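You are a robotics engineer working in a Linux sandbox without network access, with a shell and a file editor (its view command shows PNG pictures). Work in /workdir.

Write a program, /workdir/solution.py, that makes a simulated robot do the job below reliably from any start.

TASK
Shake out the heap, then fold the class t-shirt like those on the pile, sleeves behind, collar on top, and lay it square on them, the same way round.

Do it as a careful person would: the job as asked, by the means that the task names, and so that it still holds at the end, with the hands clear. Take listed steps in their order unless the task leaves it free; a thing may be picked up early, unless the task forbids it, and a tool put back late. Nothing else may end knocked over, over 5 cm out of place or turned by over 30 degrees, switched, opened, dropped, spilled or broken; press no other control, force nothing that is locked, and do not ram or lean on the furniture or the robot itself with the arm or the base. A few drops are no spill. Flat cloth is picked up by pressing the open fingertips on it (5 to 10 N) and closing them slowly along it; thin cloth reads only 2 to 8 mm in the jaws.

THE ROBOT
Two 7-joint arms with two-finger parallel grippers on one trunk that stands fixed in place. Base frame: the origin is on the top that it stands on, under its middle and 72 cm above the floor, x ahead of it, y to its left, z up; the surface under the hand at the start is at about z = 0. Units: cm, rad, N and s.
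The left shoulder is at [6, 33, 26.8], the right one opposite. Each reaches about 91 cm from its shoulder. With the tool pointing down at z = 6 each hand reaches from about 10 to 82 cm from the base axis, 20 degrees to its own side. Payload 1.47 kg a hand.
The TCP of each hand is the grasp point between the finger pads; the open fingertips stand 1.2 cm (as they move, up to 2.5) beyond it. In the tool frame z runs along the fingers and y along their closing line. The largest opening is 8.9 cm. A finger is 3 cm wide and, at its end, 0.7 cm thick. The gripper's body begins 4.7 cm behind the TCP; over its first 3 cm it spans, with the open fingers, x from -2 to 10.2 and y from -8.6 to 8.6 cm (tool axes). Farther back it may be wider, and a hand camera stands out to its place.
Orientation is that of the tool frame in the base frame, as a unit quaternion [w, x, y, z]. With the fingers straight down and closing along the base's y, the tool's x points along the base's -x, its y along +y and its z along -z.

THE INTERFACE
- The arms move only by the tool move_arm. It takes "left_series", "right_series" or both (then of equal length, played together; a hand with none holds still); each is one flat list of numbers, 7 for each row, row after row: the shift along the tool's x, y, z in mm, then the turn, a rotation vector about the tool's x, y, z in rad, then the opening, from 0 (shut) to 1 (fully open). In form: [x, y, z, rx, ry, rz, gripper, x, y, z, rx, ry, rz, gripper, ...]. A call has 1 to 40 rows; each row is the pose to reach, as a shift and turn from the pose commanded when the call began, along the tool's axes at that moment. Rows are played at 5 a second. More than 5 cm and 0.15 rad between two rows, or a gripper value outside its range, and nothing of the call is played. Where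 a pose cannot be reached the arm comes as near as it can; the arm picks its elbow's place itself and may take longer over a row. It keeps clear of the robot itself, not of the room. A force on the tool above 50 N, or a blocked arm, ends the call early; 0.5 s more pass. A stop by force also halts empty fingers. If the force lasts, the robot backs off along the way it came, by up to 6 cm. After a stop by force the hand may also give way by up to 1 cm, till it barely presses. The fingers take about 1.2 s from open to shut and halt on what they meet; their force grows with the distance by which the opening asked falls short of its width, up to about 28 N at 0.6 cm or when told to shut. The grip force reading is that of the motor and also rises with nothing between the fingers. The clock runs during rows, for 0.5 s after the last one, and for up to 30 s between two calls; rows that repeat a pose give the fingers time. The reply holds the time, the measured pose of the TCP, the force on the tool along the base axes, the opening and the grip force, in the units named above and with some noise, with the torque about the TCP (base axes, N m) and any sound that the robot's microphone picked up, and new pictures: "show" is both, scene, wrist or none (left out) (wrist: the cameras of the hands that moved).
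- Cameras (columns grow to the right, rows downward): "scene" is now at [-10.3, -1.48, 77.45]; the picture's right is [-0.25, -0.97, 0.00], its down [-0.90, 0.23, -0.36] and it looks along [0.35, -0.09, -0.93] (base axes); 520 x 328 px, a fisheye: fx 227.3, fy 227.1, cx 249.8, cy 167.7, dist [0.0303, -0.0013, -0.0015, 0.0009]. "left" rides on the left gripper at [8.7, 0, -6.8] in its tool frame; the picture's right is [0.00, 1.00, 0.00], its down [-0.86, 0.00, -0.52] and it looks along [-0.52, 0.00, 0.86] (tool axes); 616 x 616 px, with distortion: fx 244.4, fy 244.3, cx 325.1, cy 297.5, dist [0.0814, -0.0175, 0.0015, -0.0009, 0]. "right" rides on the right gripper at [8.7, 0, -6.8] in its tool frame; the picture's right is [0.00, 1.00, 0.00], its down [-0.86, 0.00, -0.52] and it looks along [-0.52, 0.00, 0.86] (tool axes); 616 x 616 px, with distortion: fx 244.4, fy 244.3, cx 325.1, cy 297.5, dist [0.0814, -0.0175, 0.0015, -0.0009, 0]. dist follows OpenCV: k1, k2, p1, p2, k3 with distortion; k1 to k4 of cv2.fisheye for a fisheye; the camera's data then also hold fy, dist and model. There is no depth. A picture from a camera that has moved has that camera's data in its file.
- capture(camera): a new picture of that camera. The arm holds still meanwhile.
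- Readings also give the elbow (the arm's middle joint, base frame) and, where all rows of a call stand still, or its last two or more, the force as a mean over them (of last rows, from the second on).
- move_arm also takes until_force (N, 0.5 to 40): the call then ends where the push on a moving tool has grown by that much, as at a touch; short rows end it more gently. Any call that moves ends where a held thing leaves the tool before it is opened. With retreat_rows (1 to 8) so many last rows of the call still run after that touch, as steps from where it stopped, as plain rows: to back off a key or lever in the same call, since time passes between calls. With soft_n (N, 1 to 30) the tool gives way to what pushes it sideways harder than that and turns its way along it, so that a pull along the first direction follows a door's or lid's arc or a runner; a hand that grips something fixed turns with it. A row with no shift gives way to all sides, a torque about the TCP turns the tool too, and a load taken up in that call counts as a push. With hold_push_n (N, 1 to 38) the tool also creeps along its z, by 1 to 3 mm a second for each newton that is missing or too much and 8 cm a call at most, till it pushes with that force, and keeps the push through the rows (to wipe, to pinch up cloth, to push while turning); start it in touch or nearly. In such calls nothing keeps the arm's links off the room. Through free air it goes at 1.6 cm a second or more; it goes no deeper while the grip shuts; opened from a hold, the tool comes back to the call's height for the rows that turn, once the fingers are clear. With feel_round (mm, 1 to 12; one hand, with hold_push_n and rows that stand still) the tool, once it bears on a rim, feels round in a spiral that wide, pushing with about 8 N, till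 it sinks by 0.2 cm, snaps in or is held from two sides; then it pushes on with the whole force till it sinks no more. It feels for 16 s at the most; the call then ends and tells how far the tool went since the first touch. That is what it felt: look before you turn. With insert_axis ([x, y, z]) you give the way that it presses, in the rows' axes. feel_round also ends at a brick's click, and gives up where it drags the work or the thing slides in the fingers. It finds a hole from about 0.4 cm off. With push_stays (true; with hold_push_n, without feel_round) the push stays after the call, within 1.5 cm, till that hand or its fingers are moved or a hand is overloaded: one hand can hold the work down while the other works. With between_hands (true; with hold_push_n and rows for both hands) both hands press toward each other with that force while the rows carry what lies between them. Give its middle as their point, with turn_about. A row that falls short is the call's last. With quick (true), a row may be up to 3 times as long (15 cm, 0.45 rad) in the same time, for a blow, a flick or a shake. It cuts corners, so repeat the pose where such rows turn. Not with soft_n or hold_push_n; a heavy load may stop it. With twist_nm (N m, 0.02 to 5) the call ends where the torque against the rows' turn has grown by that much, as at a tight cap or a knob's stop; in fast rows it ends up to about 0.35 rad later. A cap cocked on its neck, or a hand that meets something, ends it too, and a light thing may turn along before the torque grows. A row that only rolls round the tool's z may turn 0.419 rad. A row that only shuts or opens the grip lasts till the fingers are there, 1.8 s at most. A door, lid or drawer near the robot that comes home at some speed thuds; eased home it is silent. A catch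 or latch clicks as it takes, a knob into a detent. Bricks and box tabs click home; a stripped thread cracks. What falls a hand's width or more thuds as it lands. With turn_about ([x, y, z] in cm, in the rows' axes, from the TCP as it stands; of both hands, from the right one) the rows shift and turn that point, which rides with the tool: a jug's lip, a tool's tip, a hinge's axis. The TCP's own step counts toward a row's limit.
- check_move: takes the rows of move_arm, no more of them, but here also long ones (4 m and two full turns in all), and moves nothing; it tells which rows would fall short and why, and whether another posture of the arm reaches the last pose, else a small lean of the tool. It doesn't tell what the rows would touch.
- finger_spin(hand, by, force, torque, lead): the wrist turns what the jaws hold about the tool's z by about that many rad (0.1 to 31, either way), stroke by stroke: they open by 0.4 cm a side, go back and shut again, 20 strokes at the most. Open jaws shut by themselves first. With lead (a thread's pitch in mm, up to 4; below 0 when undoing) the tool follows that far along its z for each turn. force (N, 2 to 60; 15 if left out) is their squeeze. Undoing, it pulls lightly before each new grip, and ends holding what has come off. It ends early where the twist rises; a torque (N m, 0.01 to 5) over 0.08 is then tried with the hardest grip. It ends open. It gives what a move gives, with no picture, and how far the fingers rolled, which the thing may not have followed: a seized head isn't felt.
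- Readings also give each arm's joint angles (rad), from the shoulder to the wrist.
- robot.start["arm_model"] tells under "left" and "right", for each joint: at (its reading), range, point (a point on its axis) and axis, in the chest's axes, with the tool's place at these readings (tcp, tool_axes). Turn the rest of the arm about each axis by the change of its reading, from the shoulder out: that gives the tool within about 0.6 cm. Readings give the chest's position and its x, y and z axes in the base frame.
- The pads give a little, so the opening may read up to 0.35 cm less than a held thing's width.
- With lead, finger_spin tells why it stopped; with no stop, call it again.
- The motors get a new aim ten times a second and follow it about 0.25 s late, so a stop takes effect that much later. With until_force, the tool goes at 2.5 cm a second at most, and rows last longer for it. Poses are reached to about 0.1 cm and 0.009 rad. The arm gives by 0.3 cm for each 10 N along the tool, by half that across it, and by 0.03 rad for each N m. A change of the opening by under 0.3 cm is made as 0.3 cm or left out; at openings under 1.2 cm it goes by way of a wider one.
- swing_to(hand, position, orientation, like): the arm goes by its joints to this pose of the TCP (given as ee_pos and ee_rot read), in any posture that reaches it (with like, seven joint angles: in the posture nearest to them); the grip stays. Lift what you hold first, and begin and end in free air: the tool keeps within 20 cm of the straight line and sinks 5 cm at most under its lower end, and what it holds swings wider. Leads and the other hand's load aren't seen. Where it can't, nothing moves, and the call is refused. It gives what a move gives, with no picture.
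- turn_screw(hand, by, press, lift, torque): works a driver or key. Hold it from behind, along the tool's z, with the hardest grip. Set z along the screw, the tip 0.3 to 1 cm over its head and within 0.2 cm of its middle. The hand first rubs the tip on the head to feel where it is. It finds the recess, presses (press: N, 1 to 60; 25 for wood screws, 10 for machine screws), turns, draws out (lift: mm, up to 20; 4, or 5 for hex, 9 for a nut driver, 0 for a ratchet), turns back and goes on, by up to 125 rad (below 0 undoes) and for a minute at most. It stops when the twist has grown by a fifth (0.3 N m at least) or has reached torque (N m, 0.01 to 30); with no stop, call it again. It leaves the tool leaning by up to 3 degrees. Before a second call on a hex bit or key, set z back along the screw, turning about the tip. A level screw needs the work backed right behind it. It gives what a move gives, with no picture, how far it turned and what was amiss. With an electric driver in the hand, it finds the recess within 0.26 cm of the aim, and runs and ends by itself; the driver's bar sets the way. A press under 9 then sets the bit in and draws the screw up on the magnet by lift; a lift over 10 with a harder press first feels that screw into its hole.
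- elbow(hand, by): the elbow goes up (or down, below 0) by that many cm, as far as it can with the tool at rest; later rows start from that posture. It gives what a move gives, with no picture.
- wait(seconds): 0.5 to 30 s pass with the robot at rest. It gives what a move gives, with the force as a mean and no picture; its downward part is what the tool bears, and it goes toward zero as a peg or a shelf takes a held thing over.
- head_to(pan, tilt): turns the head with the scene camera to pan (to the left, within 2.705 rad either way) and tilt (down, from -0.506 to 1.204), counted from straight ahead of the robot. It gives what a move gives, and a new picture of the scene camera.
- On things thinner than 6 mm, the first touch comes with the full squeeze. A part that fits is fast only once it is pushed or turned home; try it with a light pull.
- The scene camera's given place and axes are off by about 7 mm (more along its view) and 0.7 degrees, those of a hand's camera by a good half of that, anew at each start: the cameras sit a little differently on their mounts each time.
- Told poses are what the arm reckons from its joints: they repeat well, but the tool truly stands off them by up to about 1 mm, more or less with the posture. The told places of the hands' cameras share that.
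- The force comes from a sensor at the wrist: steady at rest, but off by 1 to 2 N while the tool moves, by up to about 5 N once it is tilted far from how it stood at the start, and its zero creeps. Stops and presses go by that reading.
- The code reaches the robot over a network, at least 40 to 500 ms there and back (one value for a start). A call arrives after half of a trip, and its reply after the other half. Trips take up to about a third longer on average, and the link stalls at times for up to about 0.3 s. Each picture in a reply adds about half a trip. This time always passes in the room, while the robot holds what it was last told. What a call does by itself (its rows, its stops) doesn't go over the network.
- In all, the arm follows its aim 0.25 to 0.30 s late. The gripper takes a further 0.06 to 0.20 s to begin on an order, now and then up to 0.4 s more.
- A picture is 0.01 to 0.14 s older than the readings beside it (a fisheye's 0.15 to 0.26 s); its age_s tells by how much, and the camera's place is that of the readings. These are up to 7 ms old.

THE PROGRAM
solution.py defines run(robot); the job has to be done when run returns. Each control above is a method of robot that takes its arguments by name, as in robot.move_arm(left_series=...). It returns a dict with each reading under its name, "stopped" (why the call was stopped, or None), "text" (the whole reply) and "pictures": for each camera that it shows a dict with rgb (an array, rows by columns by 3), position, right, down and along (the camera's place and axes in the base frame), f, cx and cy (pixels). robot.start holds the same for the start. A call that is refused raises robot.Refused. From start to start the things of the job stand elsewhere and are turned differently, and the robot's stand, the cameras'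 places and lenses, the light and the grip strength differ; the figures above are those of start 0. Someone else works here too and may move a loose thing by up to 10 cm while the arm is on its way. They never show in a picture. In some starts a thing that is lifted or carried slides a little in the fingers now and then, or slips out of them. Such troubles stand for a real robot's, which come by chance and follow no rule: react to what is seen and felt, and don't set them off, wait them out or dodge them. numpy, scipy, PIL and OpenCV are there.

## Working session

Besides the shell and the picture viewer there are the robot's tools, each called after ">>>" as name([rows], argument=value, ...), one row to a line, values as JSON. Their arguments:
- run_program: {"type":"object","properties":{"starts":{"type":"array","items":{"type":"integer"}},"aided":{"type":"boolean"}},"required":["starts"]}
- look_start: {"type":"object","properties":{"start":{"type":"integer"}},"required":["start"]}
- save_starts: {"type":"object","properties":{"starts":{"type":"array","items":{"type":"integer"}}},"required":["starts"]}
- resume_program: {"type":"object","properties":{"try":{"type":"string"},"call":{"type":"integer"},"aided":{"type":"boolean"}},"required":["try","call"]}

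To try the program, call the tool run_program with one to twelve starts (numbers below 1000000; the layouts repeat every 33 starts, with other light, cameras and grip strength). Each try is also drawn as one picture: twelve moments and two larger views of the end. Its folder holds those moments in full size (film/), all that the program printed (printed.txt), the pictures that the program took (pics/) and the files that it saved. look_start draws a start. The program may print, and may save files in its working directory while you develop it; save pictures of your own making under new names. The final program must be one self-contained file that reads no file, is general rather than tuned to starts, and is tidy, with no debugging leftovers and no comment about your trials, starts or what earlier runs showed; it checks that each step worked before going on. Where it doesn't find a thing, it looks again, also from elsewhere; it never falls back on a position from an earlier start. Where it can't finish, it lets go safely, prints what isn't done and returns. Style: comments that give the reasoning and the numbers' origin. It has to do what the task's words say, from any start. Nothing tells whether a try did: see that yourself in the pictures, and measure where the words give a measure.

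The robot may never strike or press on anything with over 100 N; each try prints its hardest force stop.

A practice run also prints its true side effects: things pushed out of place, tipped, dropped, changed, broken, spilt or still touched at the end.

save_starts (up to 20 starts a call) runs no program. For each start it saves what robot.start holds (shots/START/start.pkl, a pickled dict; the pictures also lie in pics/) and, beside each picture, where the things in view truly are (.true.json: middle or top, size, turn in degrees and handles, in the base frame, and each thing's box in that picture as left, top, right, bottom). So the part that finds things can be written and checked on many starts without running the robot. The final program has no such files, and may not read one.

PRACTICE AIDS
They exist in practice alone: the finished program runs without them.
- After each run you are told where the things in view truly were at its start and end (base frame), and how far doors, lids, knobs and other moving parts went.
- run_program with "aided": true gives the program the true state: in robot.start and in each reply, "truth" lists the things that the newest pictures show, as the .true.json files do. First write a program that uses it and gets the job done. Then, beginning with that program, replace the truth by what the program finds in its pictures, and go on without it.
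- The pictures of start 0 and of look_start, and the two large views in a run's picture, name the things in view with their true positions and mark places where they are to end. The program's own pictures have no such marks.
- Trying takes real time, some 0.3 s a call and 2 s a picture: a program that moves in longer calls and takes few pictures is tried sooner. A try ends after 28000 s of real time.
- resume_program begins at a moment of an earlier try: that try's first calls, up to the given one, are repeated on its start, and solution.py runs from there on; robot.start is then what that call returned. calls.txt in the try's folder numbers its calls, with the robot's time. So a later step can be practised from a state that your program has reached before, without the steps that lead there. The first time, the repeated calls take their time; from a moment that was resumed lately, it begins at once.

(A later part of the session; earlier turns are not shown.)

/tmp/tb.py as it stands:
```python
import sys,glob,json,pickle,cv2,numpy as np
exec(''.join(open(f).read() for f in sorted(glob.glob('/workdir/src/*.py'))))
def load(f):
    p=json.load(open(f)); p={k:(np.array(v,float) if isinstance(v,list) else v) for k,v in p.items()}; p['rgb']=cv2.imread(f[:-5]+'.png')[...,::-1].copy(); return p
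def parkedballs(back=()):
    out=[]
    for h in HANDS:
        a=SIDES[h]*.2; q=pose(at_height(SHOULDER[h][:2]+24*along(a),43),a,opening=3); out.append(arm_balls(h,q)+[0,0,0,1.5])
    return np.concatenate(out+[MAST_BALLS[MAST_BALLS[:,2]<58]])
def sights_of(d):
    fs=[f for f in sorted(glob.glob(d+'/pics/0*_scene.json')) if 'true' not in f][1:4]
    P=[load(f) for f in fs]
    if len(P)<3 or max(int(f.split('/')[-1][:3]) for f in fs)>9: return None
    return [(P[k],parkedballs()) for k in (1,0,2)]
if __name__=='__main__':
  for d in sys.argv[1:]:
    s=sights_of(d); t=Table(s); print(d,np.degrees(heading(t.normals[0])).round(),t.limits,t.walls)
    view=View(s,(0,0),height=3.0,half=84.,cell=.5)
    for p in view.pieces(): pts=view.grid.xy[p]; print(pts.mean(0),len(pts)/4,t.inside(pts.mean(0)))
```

```bash
cd /workdir; grep -h -B1 -A3 'other arm' runs/029_start150/log.txt runs/029_start157/log.txt | cut -c1-420 | head -30; grep -h 'FLAT\|notflat' runs/029_*/log.txt runs/027_*/log.txt | cut -c1-150
```

```text
128 [1817 t=311.2 c=32] tuck_under<fold_in_half L 28.2,18.8,19.0,-3.4,0.1,0.0 w0.72 F-0 q0.8,-0.8,-0.2,2.7,-0.2,1.2,-2.6 R 39.9,14.6,19.0,-0.3,0.0,0.0 w0.64 F-0 q0.6,0.4,0.4,1.6,-0.1,1.2,1.4  
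129 [1870 t=315.1 c=32] tuck_under<fold_in_half L 22.5,2.1,2.5,-3.5,0.1,0.2 w0.72 F0 q1.0,0.1,0.2,2.5,-0.3,0.7,-2.1 R 33.6,-3.0,1.7,-0.3,0.0,0.3 w0.64 F-0 q0.4,0.1,0.5,2.7,0.9,0.2,0.3  left hand out of reach, approached as far as the arm can: row 15 (row 15: the arm would meet the other arm; short by 1.5 cm and 0.0 rad)
130 [1885 t=316.3 c=32] tuck_under<fold_in_half L 22.2,1.8,2.3,-3.5,0.1,0.2 w0.72 F0 q1.0,0.1,0.2,2.5,-0.3,0.7,-2.1 R 33.6,-2.9,1.8,-0.3,0.0,0.3 w0.64 F-1 q0.4,0.1,0.5,2.7,0.8,0.2,0.4  left hand out of reach, approached as far as the arm can: row 2 (row 2: the arm would meet the other arm; short by 1.0 cm and 0.0 rad)
131 [1921 t=318.9 c=32] tuck_under<fold_in_half L 28.2,19.0,18.9,-3.4,0.1,0.0 w0.72 F-0 q0.8,-0.8,-0.2,2.7,-0.2,1.2,-2.6 R 39.8,14.6,18.9,-0.3,0.0,0.0 w0.64 F-1 q0.6,0.4,0.4,1.6,-0.1,1.2,1.4  
SAYS At 319 s: a hand falls short of where it is sent.
132 [1935 t=320.6 c=32] let_go<put_down L 28.2,18.9,18.8,-3.4,0.1,0.0 w0.72 F-0 q0.8,-0.8,-0.2,2.7,-0.2,1.2,-2.6 R 39.8,14.5,22.8,-0.3,0.0,0.0 w3.04 F-1 q0.6,0.4,0.4,1.5,-0.1,1.2,1.4  
--
255 [3759 t=612.9 c=42] tuck_under<fold_in_half L 27.2,19.2,19.0,-3.4,0.1,0.0 w0.76 F-0 q0.8,-0.9,-0.2,2.8,-0.2,1.2,-2.6 R 37.6,15.9,19.0,-0.3,-0.1,0.0 w0.4 F-0 q0.5,0.5,0.7,1.5,-0.2,1.2,1.5  
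256 [3792 t=617.3 c=42] tuck_under<fold_in_half L 22.1,3.3,3.4,-3.5,0.1,0.2 w0.76 F-0 q1.0,-0.0,0.2,2.6,-0.3,0.7,-2.1 R 32.0,-1.0,2.6,-0.3,0.0,0.4 w0.4 F-1 q0.1,0.1,0.8,2.7,0.9,0.2,0.4  left hand out of reach, approached as far as the arm can: row 14 (row 14: the arm would meet the other arm; short by 1.2 cm and 0.017 rad)
257 [3800 t=618.4 c=42] tuck_under<fold_in_half L 22.1,3.1,3.1,-3.5,0.1,0.2 w0.76 F-0 q1.0,0.0,0.2,2.6,-0.3,0.7,-2.1 R 32.1,-0.9,2.6,-0.3,0.0,0.4 w0.4 F-1 q0.1,0.1,0.8,2.7,0.8,0.2,0.4  left hand out of reach, approached as far as the arm can: row 1 (row 1: the arm would meet the other arm; short by 1.0 cm and 0.017 rad)
258 [3817 t=620.8 c=42] tuck_under<fold_in_half L 27.1,19.3,19.0,-3.4,0.1,0.0 w0.72 F-1 q0.8,-0.9,-0.2,2.8,-0.2,1.2,-2.6 R 37.7,15.9,19.0,-0.3,-0.0,0.0 w0.4 F-1 q0.4,0.5,0.7,1.6,-0.3,1.2,1.5  
SAYS At 621 s: a hand falls short of where it is sent.
259 [3825 t=622.4 c=42] let_go<put_down L 27.2,19.3,19.0,-3.4,0.1,0.0 w0.72 F-1 q0.8,-0.9,-0.2,2.8,-0.2,1.2,-2.6 R 37.8,15.8,23.0,-0.3,-0.0,0.0 w3.0 F-0 q0.5,0.5,0.7,1.5,-0.2,1.3,1.5  
--
102 [1581 t=252.9 c=31] stretch<lay_down L -5.0,-14.5,40.1,-0.6,-0.1,-0.0 w0.53 F-0 q1.0,0.0,0.8,1.4,0.1,1.6,1.1 R 28.3,-38.4,40.1,0.9,-0.0,-0.1 w0.31 F-0 q-0.1,-0.7,-0.0,2.1,-0.1,1.8,-1.1  
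103 [1598 t=254.2 c=31] shake<lay_down L -7.4,-17.7,36.9,-0.6,-0.1,-0.0 w0.53 F-0 q1.0,0.2,0.9,1.4,-0.1,1.5,1.3 R 24.3,-44.1,36.0,0.9,-0.0,-0.1 w0.31 F-0 q-0.1,-0.9,-0.1,2.3,-0.2,1.8,-1.2  left hand out of reach, approached as far as the arm can: row 2 (row 2: the arm would meet the other arm; short by 3.0 cm and 0.0 rad)
104 [1656 t=259.2 c=31] lay_down<spread L 17.7,17.0,1.7,-0.6,-0.1,0.1 w0.48 F1 q0.7,-0.5,0.3,3.1,0.2,0.7,0.1 R 51.0,-6.9,1.9,1.0,0.3,-0.4 w0.31 F-0 q-0.0,0.6,0.8,2.0,-1.1,1.1,0.5  
105 [1673 t=260.6 c=31] set_elbow<set_elbows L 17.7,17.0,1.7,-0.6,-0.1,0.1 w0.48 F0 q0.7,-0.5,0.3,3.1,0.2,0.7,0.1 R 51.0,-6.8,1.9,1.0,0.3,-0.4 w0.31 F0 q0.2,0.5,0.6,2.0,-1.0,1.0,0.4  
106 [1692 t=262.8 c=31] let_go<lay_down L 18.3,16.4,9.6,-0.6,-0.1,0.1 w3.0 F-0 q0.7,-0.8,0.2,2.9,0.2,1.1,0.1 R 48.5,-4.0,8.8,1.0,0.3,-0.4 w3.05 F0 q0.2,0.4,0.6,2.0,-0.8,1.1,0.4  
--
218 [3629 t=541.6 c=41] tuck_under<fold_in_half L 24.4,17.3,18.6,-3.5,0.0,-0.0 w0.67 F-1 q0.9,-0.9,-0.1,2.8,-0.1,1.2,-2.7 R 36.3,13.2,18.6,-0.3,-0.0,0.0 w0.65 F-0 q0.6,0.3,0.4,1.7,-0.1,1.1,1.4  
219 [3655 t=544.9 c=41] tuck_under<fold_in_half L 19.8,3.7,5.1,-3.5,0.0,0.2 w0.67 F-0 q1.0,-0.1,0.2,2.6,-0.1,0.8,-2.2 R 31.3,-0.7,4.8,-0.3,0.0,0.4 w0.65 F0 q0.5,-0.0,0.4,2.7,0.8,0.3,0.5  left hand out of reach, approached as far as the arm can: row 12 (row 12: the arm would meet the other arm; short by 0.4 cm and 0.0 rad)
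220 [3663 t=546.0 c=41] tuck_under<fold_in_half L 19.8,3.6,5.1,-3.5,0.0,0.2 w0.67 F-0 q1.0,-0.1,0.2,2.6,-0.1,0.8,-2.2 R 31.5,-0.7,4.9,-0.3,0.0,0.4 w0.65 F-0 q0.5,-0.0,0.4,2.7,0.8,0.3,0.5  left hand out of reach, approached as far as the arm can: row 1 (row 1: the arm would meet the other arm; short by 0.4 cm and 0.017 rad)
221 [3684 t=548.2 c=41] tuck_under<fold_in_half L 24.4,17.2,18.7,-3.5,0.0,-0.0 w0.67 F-0 q0.9,-0.9,-0.1,2.8,-0.1,1.2,-2.7 R 36.3,13.2,18.6,-0.3,-0.0,0.0 w0.6 F-0 q0.6,0.3,0.4,1.7,-0.1,1.1,1.4  
SAYS At 548 s: a hand falls short of where it is sent.
222 [3694 t=549.9 c=41] let_go<put_down L 24.4,17.2,18.7,-3.5,0.0,-0.0 w0.67 F-1 q0.9,-0.9,-0.1,2.8,-0.1,1.2,-2.7 R 36.4,13.2,22.7,-0.3,-0.0,0.0 w3.0 F-0 q0.6,0.3,0.4,1.6,-0.1,1.2,1.4  
--
349 [4873 t=854.5 c=49] tuck_under<fold_in_half L 25.1,18.0,19.2,-3.5,0.0,0.0 w0.67 F-1 q0.6,-0.9,0.1,2.8,0.0,1.2,-2.8 R 37.1,13.7,19.2,-0.3,-0.0,0.0 w0.72 F-0 q0.6,0.3,0.5,1.7,-0.2,1.1,1.4  
350 [4897 t=858.7 c=49] tuck_under<fold_in_half L 20.1,3.5,4.8,-3.5,0.0,0.2 w0.67 F-1 q0.6,-0.0,0.6,2.5,-0.1,0.8,-2.2 R 31.6,-1.6,3.7,-0.3,0.0,0.4 w0.67 F-0 q0.4,-0.0,0.5,2.7,0.9,0.3,0.4  left hand out of reach, approached as far as the arm can: row 13 (row 13: the arm would meet the other arm; short by 1.5 cm and 0.052 rad)
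351 [4905 t=859.9 c=49] tuck_under<fold_in_half L 20.1,3.5,4.7,-3.5,0.0,0.2 w0.67 F-1 q0.6,-0.0,0.6,2.5,-0.1,0.8,-2.2 R 31.6,-1.7,3.8,-0.3,-0.0,0.4 w0.67 F-0 q0.4,-0.0,0.5,2.7,0.9,0.3,0.4  left hand out of reach, approached as far as the arm can: row 2 (row 2: the arm would meet the other arm; short by 1.4 cm and 0.052 rad)
   notflat t=255 39.8,30.2 print 17 -10.7,-3.0 16,15,15,15,14,14,15,19,18 15,15,15,15,15,14,16,14,12 rough 7
   FLAT t=344 42.5,32.1 print 18 -13.6,0.5 16,16,16,16,16,16,18,19,19 16,16,16,16,16,16,19,19,17 rough 6
   FLAT t=308 43.0,32.2 print 20 -14.2,0.4 16,16,16,16,16,16,21,20,19 16,16,16,16,16,16,21,19,18 rough 5
   FLAT t=386 41.0,31.1 print 23 -14.2,0.6 16,16,15,15,16,16,17,18,17 16,16,16,16,16,16,18,19,19 rough 5
   notflat t=356 42.3,31.8 print 0  16,16,16,16,16,16,18,20,21 16,16,16,16,16,16,20,20,19 rough 3
   FLAT t=444 41.4,31.5 print 19 -14.0,0.8 16,16,16,16,16,16,19,18,15 16,16,16,16,16,16,21,20,18 rough 5
   FLAT t=739 41.9,29.5 print 17 -13.3,-0.4 15,14,15,15,15,15,15,16,17 14,14,15,15,15,15,20,20,18 rough 7
   FLAT t=188 41.5,31.5 print 24 -13.0,0.7 16,16,16,16,16,16,17,18,17 16,16,16,16,16,16,19,20,20 rough 6
   FLAT t=244 41.3,31.8 print 19 -13.7,0.7 16,16,16,16,16,16,19,19,18 16,16,16,16,16,16,20,19,18 rough 4
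   notflat t=359 42.2,32.4 print 0  16,16,16,16,16,16,20,19,19 16,16,16,16,16,16,19,20,20 rough 4
   FLAT t=446 39.6,30.5 print 25 -14.0,0.4 15,15,15,15,15,20,20,20,15 15,15,15,15,15,16,16,17,15 rough 6
   FLAT t=222 42.0,31.9 print 27 -13.5,0.4 16,16,16,16,16,16,19,19,16 16,16,16,16,16,17,20,19,18 rough 4
   FLAT t=528 42.7,32.3 print 28 -14.1,0.2 16,16,16,16,16,16,19,20,18 16,16,16,16,16,17,19,19,18 rough 4
   FLAT t=813 41.8,29.7 print 23 -12.5,-1.1 14,15,15,15,15,17,18,19,18 15,15,15,15,15,16,16,15,13 rough 6
   notflat t=193 40.6,32.0 print 0  16,16,16,16,16,16,20,20,20 16,16,16,16,16,16,19,20,19 rough 4
   FLAT t=276 42.1,31.5 print 28 -14.4,1.0 16,16,16,16,16,18,20,18,17 16,16,16,16,16,16,20,19,18 rough 5
   FLAT t=456 41.9,29.2 print 24 -13.9,0.9 16,14,14,15,15,17,18,18,17 14,14,14,15,15,15,21,23,15 rough 5
   FLAT t=770 42.0,31.7 print 26 -13.6,0.1 16,16,16,16,16,16,21,21,18 16,16,16,16,16,16,22,20,17 rough 4
   FLAT t=1093 41.7,32.2 print 16 -13.4,0.5 16,16,16,16,16,17,19,19,18 16,16,16,16,16,16,20,19,19 rough 4
   FLAT t=263 41.2,31.8 print 24 -12.6,0.5 16,16,16,16,16,16,19,19,18 16,16,16,16,16,16,20,20,19 rough 5
   notflat t=192 39.0,35.9 print 21 -19.0,-5.7 17,18,18,19,20,20,22,13,5 16,17,18,19,20,17,16,15,12 rough 7
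   notflat t=291 40.0,31.2 print 23 -12.5,2.6 16,16,16,16,15,15,14,14,12 16,16,16,15,15,15,17,17,16 rough 8
   FLAT t=379 41.3,31.0 print 25 -12.2,1.4 16,15,15,16,16,16,18,15,14 15,15,16,16,16,15,18,20,21 rough 5
   FLAT t=292 41.2,31.8 print 25 -11.6,0.1 16,16,16,16,16,16,18,19,20 16,16,16,16,16,16,18,21,20 rough 5
   notflat t=525 41.8,29.0 print 0  14,14,14,15,15,15,15,14,14 14,14,14,15,15,14,17,18,13 rough 8
   FLAT t=616 41.3,31.9 print 24 -11.8,-0.4 16,16,16,16,16,16,17,20,20 16,16,16,16,16,16,20,20,21 rough 6
   FLAT t=259 41.4,31.9 print 19 -13.9,0.6 16,16,16,16,16,17,18,18,17 16,16,16,16,16,16,20,20,19 rough 5
   notflat t=251 39.7,27.6 print 8 -11.7,2.1 14,14,14,14,13,13,13,13,12 14,14,14,13,14,14,15,17,18 rough 9
   FLAT t=395 41.1,31.3 print 11 -13.5,1.0 16,15,16,16,16,16,20,19,18 16,16,16,16,16,16,18,20,18 rough 6
   notflat t=369 39.9,27.9 print 0  15,14,14,14,13,12,14,15,14 15,15,14,14,13,13,12,10,8 rough 6
   notflat t=278 40.0,30.0 print 22 -10.4,-4.9 15,15,15,15,15,14,14,15,15 15,15,15,15,15,15,14,14,12 rough 7
   notflat t=385 38.4,27.6 print 27 -12.9,-2.0 13,13,14,14,14,16,16,16,13 13,13,14,14,14,14,19,20,17 rough 10
   FLAT t=489 41.3,31.9 print 18 -13.4,0.4 16,16,16,16,16,16,21,20,19 16,16,16,16,16,16,21,20,18 rough 5
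   notflat t=202 42.4,28.6 print 25 -14.4,-2.3 13,13,14,15,15,15,16,18,14 11,13,14,15,15,14,15,15,15 rough 8
   FLAT t=299 41.3,31.5 print 26 -13.2,-0.0 16,16,16,16,16,16,18,19,18 15,16,16,16,16,16,21,20,19 rough 5
   notflat t=613 41.9,32.2 print 0  16,16,16,16,16,17,22,20,18 16,16,16,16,16,16,20,19,18 rough 4
   FLAT t=698 40.9,31.5 print 26 -13.4,0.2 15,16,16,16,16,20,20,20,19 15,16,16,16,16,16,19,19,18 rough 5
   notflat t=189 43.0,37.5 print 0  18,18,19,19,20,19,13,8,4 17,18,19,19,20,18,17,15,12 rough 6
   FLAT t=281 40.9,29.6 print 24 -12.7,1.4 15,15,15,15,15,15,19,18,16 15,15,15,15,15,15,20,22,17 rough 7
   notflat t=243 43.6,36.3 print 26 -23.2,-4.3 17,18,19,18,17,17,15,8,8 17,18,18,18,18,16,15,13,9 rough 7
   notflat t=460 42.1,31.5 print 0  15,16,16,16,16,18,20,18,18 16,16,16,16,16,15,20,19,18 rough 6
   notflat t=235 41.1,36.0 print 0  18,18,18,18,18,17,16,12,8 17,18,18,18,17,19,13,6,7 rough 8
   notflat t=351 40.0,26.6 print 12 -12.8,-2.9 15,14,14,13,12,11,13,14,15 14,14,13,12,12,11,13,13,10 rough 9
   FLAT t=470 41.7,31.6 print 25 -13.9,0.2 15,16,16,16,16,16,19,19,18 16,16,16,16,16,16,20,19,19 rough 5
   FLAT t=255 42.2,31.8 print 14 -14.1,0.2 16,16,16,16,16,16,18,19,17 16,16,16,16,16,16,19,19,18 rough 5
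   notflat t=199 44.2,39.0 print 18 -23.2,-5.3 17,19,20,20,20,18,15,6,6 18,19,19,19,20,18,17,14,10 rough 4
```

```bash
cd /workdir; python3 /tmp/op.py; for s in runs/029_*; do echo $s; grep 'packet \|ONPILE\|SAYS' $s/log.txt | cut -c1-190; done
```

```text
027_start100 max [10.5 10.8 13.1 12.7] pct [ 9.7 10.2 12.8 12. ] T [10.2 10.9 11.9 10.3] LW [23.6 23.4] [22.5 22.2] [22.1 21.2] fill 0.94 neck 9.2/10.2 r7
027_start100 max [10.9 11.2 12.1 11.9] pct [10.3 10.6 11.7 11.5] T [11.6 10.8 10.5  9.3] LW [23.  23.1] [21.9 22.1] [22.1 20.1] fill 0.95 neck 9.8/11.6 r6
027_start104 max [11.6 11.4 11.3 10.5] pct [10.9 10.7 11.   9.7] T [ 7.9  9.9 11.8 10.7] LW [22.9 21.9] [22.  20.4] [19.7 20.6] fill 0.90 neck 10.5/7.9 r7
027_start104 max [11.6 10.5 10.8 10.9] pct [11.   9.9 10.5 10.2] T [ 8.7  9.4 11.2 10. ] LW [22.4 21.4] [21.5 20.1] [19.9 19.4] fill 0.91 neck 10.5/8.7 r6
027_start105 max [10.9 10.8 12.6 10.1] pct [10.  10.5 12.1  9.5] T [ 9.6 10.7 12.7  9.5] LW [23.5 20.9] [22.1 19.9] [22.3 20.2] fill 0.96 neck 9.3/9.6 r7
027_start105 max [12.5 10.2 11.6 10.9] pct [11.3  9.8 11.4 10.4] T [10.8  9.9 11.1 10.2] LW [24.1 21.1] [22.7 20.2] [21.9 20.1] fill 0.94 neck 10.2/10.6 r6
027_start109 max [10.2 11.6 12.3  9.2] pct [ 9.6 11.1 12.   8.8] T [ 8.  10.5 12.2  9.4] LW [22.5 20.9] [21.6 20. ] [20.2 19.9] fill 0.95 neck 9.3/8.0 r8
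027_start109 max [11.5 10.9 11.3 10.1] pct [10.6 10.3 10.6  9.6] T [10.3  9.7 10.7  9.5] LW [22.7 21. ] [21.2 20. ] [21.  19.2] fill 0.94 neck 9.8/10.3 r6
027_start112 max [10.5 12.4 13.1  9.9] pct [ 9.8 11.8 12.5  9.5] T [ 8.9 10.6 12.8  9.3] LW [23.6 22.3] [22.3 21.2] [21.7 19.9] fill 0.93 neck 9.2/8.9 r6
027_start112 max [11.4 12.  11.8 10.6] pct [10.3 11.3 11.4 10.1] T [ 9.8  9.4 11.6  9.8] LW [23.2 22.5] [21.8 21.4] [21.4 19.2] fill 0.91 neck 9.9/9.8 r7
027_start114 max [10.3 11.7 12.2  9.8] pct [ 9.7 11.1 11.9  9.3] T [ 8.9 11.1 11.7  8.8] LW [22.5 21.5] [21.6 20.4] [20.6 19.9] fill 0.96 neck 9.2/8.7 r6
027_start114 max [11.  11.2 11.2 10.5] pct [10.2 10.8 10.9 10.1] T [10.1 10.8 10.8  8.9] LW [22.2 21.6] [21.2 20.9] [20.9 19.7] fill 0.93 neck 9.4/9.7 r5
027_start120 max [10.5 12.3 12.8 10.8] pct [ 9.9 11.3 12.4 10.4] T [ 9.1 12.2 13.3 10. ] LW [23.3 23.1] [22.3 21.7] [22.4 22.2] fill 0.94 neck 9.4/9.1 r6
027_start120 max [12.  11.5 11.6 11.7] pct [11.1 11.  11.2 11.2] T [10.7 11.8 11.7 10.6] LW [23.6 23.2] [22.2 22.2] [22.4 22.4] fill 0.92 neck 10.4/10.7 r5
027_start121 max [11.  11.1 12.  11.1] pct [10.3 10.6 11.7 10.7] T [ 8.8 11.  11.7 10.2] LW [23.  22.3] [22.  21.4] [20.5 21.2] fill 0.94 neck 10.0/8.8 r7
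027_start121 max [11.4 11.1 11.1 11.6] pct [10.5 10.5 10.9 11.1] T [10.2 10.7 11.2 10.5] LW [22.5 22.7] [21.4 21.6] [21.4 21.2] fill 0.95 neck 10.0/10.2 r7
029_start132 max [11.6  8.5 10.1  9.7] pct [10.8  8.3  9.7  9.4] T [10.3  9.  10.5  9.3] LW [21.7 18.2] [20.5 17.7] [20.8 18.3] fill 0.96 neck 10.2/10.3 r6
029_start133 max [12.   9.4 11.9  9.3] pct [11.1  9.1 11.4  9. ] T [10.7  9.1 11.1  8.1] LW [23.9 18.7] [22.5 18.1] [21.8 17.2] fill 0.95 neck 10.3/10.7 r5
029_start134 max [11.5  9.8 10.9 10.6] pct [10.6  9.2 10.6 10.3] T [10.6 10.2 10.3  8.3] LW [22.4 20.4] [21.2 19.5] [20.9 18.5] fill 0.93 neck 10.2/10.6 r6
029_start134 max [12.1 10.3 10.9  9.6] pct [11.4  9.9 10.6  9.1] T [11.5 10.6 10.5  7.7] LW [23. 20.] [21.9 19.1] [22.  18.3] fill 0.93 neck 11.1/11.5 r6
029_start137 max [11.4 12.8 10.8  8.6] pct [10.7 12.4 10.3  8.3] T [11.2 13.3 10.4  8.1] LW [22.3 21.4] [21.  20.7] [21.6 21.4] fill 0.93 neck 10.8/11.2 r6
029_start137 max [12.  11.4 11.3 11. ] pct [11.3 11.  10.6 10.6] T [11.3 10.3 11.9 10.5] LW [23.3 22.4] [21.9 21.5] [23.2 20.8] fill 0.90 neck 10.9/11.3 r7
029_start139 max [11.8 10.  10.7  9.8] pct [11.1  9.6 10.4  9.1] T [11.   9.8 10.3  8. ] LW [22.6 19.8] [21.5 18.7] [21.3 17.8] fill 0.94 neck 10.5/11.0 r6
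029_start143 max [13.3  9.8 11.1 11.1] pct [12.2  9.5 10.8 10.7] T [11.9  8.9 10.8 11.1] LW [24.4 20.9] [23.  20.1] [22.7 20. ] fill 0.98 neck 11.9/11.9 r6
029_start145 max [11.6  9.2 11.3  9.2] pct [11.   8.8 10.7  9. ] T [10.8  9.4 10.3  7.8] LW [22.9 18.5] [21.8 17.8] [21.1 17.2] fill 0.92 neck 10.5/10.8 r6
029_start150 max [11.3 10.4 12.6 10.1] pct [10.8 10.  12.3  9.5] T [11.1  7.8 11.8  7.8] LW [23.9 20.5] [23.  19.5] [22.9 15.6] fill 0.91 neck 8.3/6.8 r8
029_start154 max [10.5 10.1 10.5  9.4] pct [10.   9.6 10.2  9. ] T [9.6 9.5 9.8 8.6] LW [21.  19.5] [20.1 18.6] [19.4 18.1] fill 0.90 neck 9.4/9.6 r6
029_start162 max [ 9.9 10.3 11.2 11. ] pct [ 9.3  9.9 10.7 10.5] T [ 8.3 11.  10.6 11.3] LW [21.2 21.3] [20.  20.5] [18.9 22.3] fill 0.94 neck 8.9/8.3 r8
runs/029_start132
   packet -31,9 154 LW 23.3,17.8 w 16.0,17.1,18.2,18.6,17.6 out 0.1,0.8 fill 0.92 pr 1.7,-0.2 rough 5
   packet -15,19 -7 LW 23.9,17.4 w 15.6,16.6,18.1,18.8,17.7 out 0.1,0.9 fill 0.93 pr 2.0,-0.4 rough 6
   packet 9,12 -10 LW 23.9,17.5 w 15.8,16.7,18.0,18.8,17.1 out 0.1,0.9 fill 0.93 pr 2.1,-0.8 rough 7
   ONPILE t=572 off 0.2,-1.6 ext 11.2,8.4 10.1,9.2 w 15.2,16.3,17.0,17.5,17.4 rough 6
runs/029_start133
   packet 26,-13 47 LW 23.7,17.7 w 16.8,17.2,18.8,18.2,17.5 out 0.3,1.0 fill 0.95 pr 1.5,-0.7 rough 6
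   packet 19,11 167 LW 24.1,17.6 w 16.8,17.3,19.2,18.1,17.3 out 0.2,1.4 fill 0.95 pr 1.2,-1.2 rough 5
   packet -3,15 174 LW 24.1,17.1 w 16.3,16.9,18.6,18.4,16.9 out 0.3,1.3 fill 0.97 pr 1.6,-1.1 rough 6
   ONPILE t=564 off -0.2,-0.3 ext 11.1,9.0 11.9,9.1 w 16.3,16.3,17.6,17.9,17.7 rough 5
runs/029_start134
   packet -40,13 -9 LW 23.4,17.6 w 16.3,17.1,18.8,18.5,17.0 out 0.2,0.9 fill 0.94 pr 1.7,-1.1 rough 5
   packet -14,18 -9 LW 23.8,17.3 w 15.9,16.4,18.3,19.0,17.0 out 0.1,1.1 fill 0.95 pr 1.9,-0.7 rough 5
   packet 9,12 -10 LW 23.8,17.0 w 16.1,16.4,18.3,18.5,16.7 out 0.0,1.1 fill 0.97 pr 1.8,-1.1 rough 7
   ONPILE t=578 off -0.5,-1.7 ext 10.9,9.6 10.9,10.1 w 16.3,16.9,18.1,19.1,19.2 rough 6
   ONPILE t=589 off 0.4,0.5 ext 11.6,10.1 10.9,9.2 w 16.4,16.9,18.1,18.9,18.6 rough 6
runs/029_start137
SAYS At 125 s: the cloth is not in the left hand.
SAYS At 535 s: a hand falls short of where it is sent.
   packet 30,8 -107 LW 22.4,17.8 w 15.3,16.8,18.0,17.8,18.0 out 0.2,0.6 fill 0.93 pr 1.4,0.5 rough 5
   packet 20,12 174 LW 22.7,17.7 w 15.4,16.2,17.6,17.7,18.0 out 0.2,0.3 fill 0.92 pr 2.2,-0.3 rough 7
   packet -4,15 170 LW 23.1,17.6 w 15.8,16.8,17.6,18.1,18.0 out 0.2,0.5 fill 0.94 pr 2.2,0.3 rough 6
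   ONPILE t=952 off 0.1,3.2 ext 10.8,12.1 10.8,8.5 w 16.8,18.7,20.0,20.4,20.6 rough 6 does not lie square on the pile
   ONPILE t=968 off 0.1,-0.9 ext 11.3,10.8 11.4,10.8 w 15.8,17.9,20.5,21.4,21.2 rough 7
runs/029_start139
   packet -32,8 161 LW 23.8,17.1 w 16.5,17.2,18.2,17.5,17.2 out 0.2,1.0 fill 0.96 pr 1.4,-0.8 rough 5
   packet -17,-17 29 LW 23.5,17.4 w 16.8,17.5,18.6,17.6,17.0 out 0.1,0.8 fill 0.95 pr 1.0,-1.0 rough 6
   packet 9,-13 18 LW 23.3,17.5 w 16.6,17.6,18.4,17.6,17.2 out 0.3,0.9 fill 0.95 pr 1.1,-1.1 rough 7
   ONPILE t=391 off -0.8,0.3 ext 11.1,9.8 10.7,9.3 w 16.5,16.9,18.3,17.6,17.3 rough 7
runs/029_start141
SAYS At 74 s: no pile of folded shirts is to be seen.
SAYS At 148 s: no pile of folded shirts is to be seen.
SAYS At 223 s: no pile of folded shirts is to be seen.
SAYS At 293 s: no pile of folded shirts is to be seen.
SAYS At 367 s: no pile of folded shirts is to be seen.
SAYS At 441 s: no pile of folded shirts is to be seen.
SAYS At 514 s: no pile of folded shirts is to be seen.
SAYS At 588 s: no pile of folded shirts is to be seen.
SAYS At 658 s: no pile of folded shirts is to be seen.
SAYS At 730 s: no pile of folded shirts is to be seen.
SAYS At 802 s: no pile of folded shirts is to be seen.
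SAYS At 874 s: no pile of folded shirts is to be seen.
SAYS At 944 s: no pile of folded shirts is to be seen.
SAYS Not done: no pile of folded shirts is to be seen.
runs/029_start143
   packet -31,8 152 LW 23.5,17.2 w 15.7,16.6,17.5,17.5,17.2 out 0.3,0.4 fill 0.93 pr 1.0,-0.2 rough 5
   packet -15,-16 31 LW 24.4,17.8 w 16.6,17.3,17.9,17.9,17.8 out 0.2,0.3 fill 0.95 pr 0.5,0.1 rough 5
   packet -14,-19 12 LW 24.7,17.7 w 16.5,17.3,17.8,17.8,17.8 out 0.2,0.4 fill 0.94 pr 0.5,0.0 rough 5
   packet 8,-13 17 LW 24.4,17.9 w 16.6,17.2,17.9,18.0,17.8 out 0.4,0.3 fill 0.94 pr 0.5,-0.4 rough 6
   ONPILE t=462 off 0.2,-1.3 ext 12.4,9.7 11.1,10.6 w 17.8,19.2,20.1,19.6,19.5 rough 6
runs/029_start145
   packet 28,-9 38 LW 22.8,14.3 w 13.7,14.1,14.1,14.3,14.9 out 0.3,0.7 fill 0.93 pr 0.5,-1.0 rough 7 is not of the pile's size
   packet 20,12 169 LW 23.3,13.6 w 13.7,13.4,13.7,14.0,14.7 out 0.3,0.9 fill 0.96 pr 0.5,-0.9 rough 5 is not of the pile's size
   packet -1,16 170 LW 24.6,13.7 w 13.7,13.5,13.9,14.1,15.1 out 0.6,1.1 fill 0.98 pr 1.5,-0.6 rough 6 is not of the pile's size
   ONPILE t=628 off 0.6,0.0 ext 11.1,8.7 11.3,9.1 w 14.8,15.3,16.6,17.5,17.7 rough 6
runs/029_start150
SAYS At 319 s: a hand falls short of where it is sent.
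SAYS At 621 s: a hand falls short of where it is sent.
   packet 28,-10 48 LW 25.0,18.1 w 17.1,17.7,18.4,18.6,18.5 out 0.2,0.3 fill 0.93 pr -0.3,0.2 rough 6
   packet 19,12 167 LW 24.8,18.1 w 17.1,17.5,18.6,18.6,18.5 out 0.3,0.5 fill 0.94 pr -0.5,0.2 rough 6
   packet -3,15 174 LW 25.1,17.5 w 16.6,17.2,18.4,18.4,18.1 out 0.1,0.6 fill 0.95 pr 0.1,0.3 rough 6
   ONPILE t=1041 off -0.8,0.4 ext 10.6,9.9 12.6,9.9 w 15.7,18.4,19.1,18.6,18.0 rough 8
runs/029_start154
   packet 30,8 -111 LW 22.1,17.4 w 16.2,16.5,17.4,18.1,17.8 out 0.2,0.5 fill 0.93 pr 2.0,-0.8 rough 5
   packet 20,13 171 LW 22.4,16.9 w 16.1,15.8,17.0,18.5,17.5 out 0.3,1.0 fill 0.95 pr 2.3,-1.1 rough 5
   packet -6,16 168 LW 22.6,17.1 w 16.1,16.1,17.1,18.4,17.5 out 0.2,0.9 fill 0.94 pr 2.7,-0.7 rough 6
   ONPILE t=448 off -0.7,0.8 ext 10.1,9.4 10.4,9.2 w 10.2,16.1,17.2,18.4,18.6 rough 6
runs/029_start157
SAYS At 548 s: a hand falls short of where it is sent.
SAYS At 862 s: a hand falls short of where it is sent.
runs/029_start162
   packet 25,-13 44 LW 22.3,19.1 w 17.3,18.2,19.3,20.7,20.9 out 0.2,1.0 fill 0.94 pr 1.3,-0.2 rough 7
   packet 18,11 168 LW 22.4,19.1 w 17.5,18.3,19.1,20.4,20.8 out 0.2,1.1 fill 0.93 pr 1.2,-0.3 rough 5
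   packet -5,16 173 LW 23.5,19.7 w 18.4,18.7,19.7,20.9,20.7 out 0.4,0.8 fill 0.93 pr 1.8,-0.2 rough 6
   ONPILE t=472 off -1.7,-0.0 ext 9.4,10.0 11.4,11.0 w 18.3,18.4,20.0,20.4,18.1 rough 8
```

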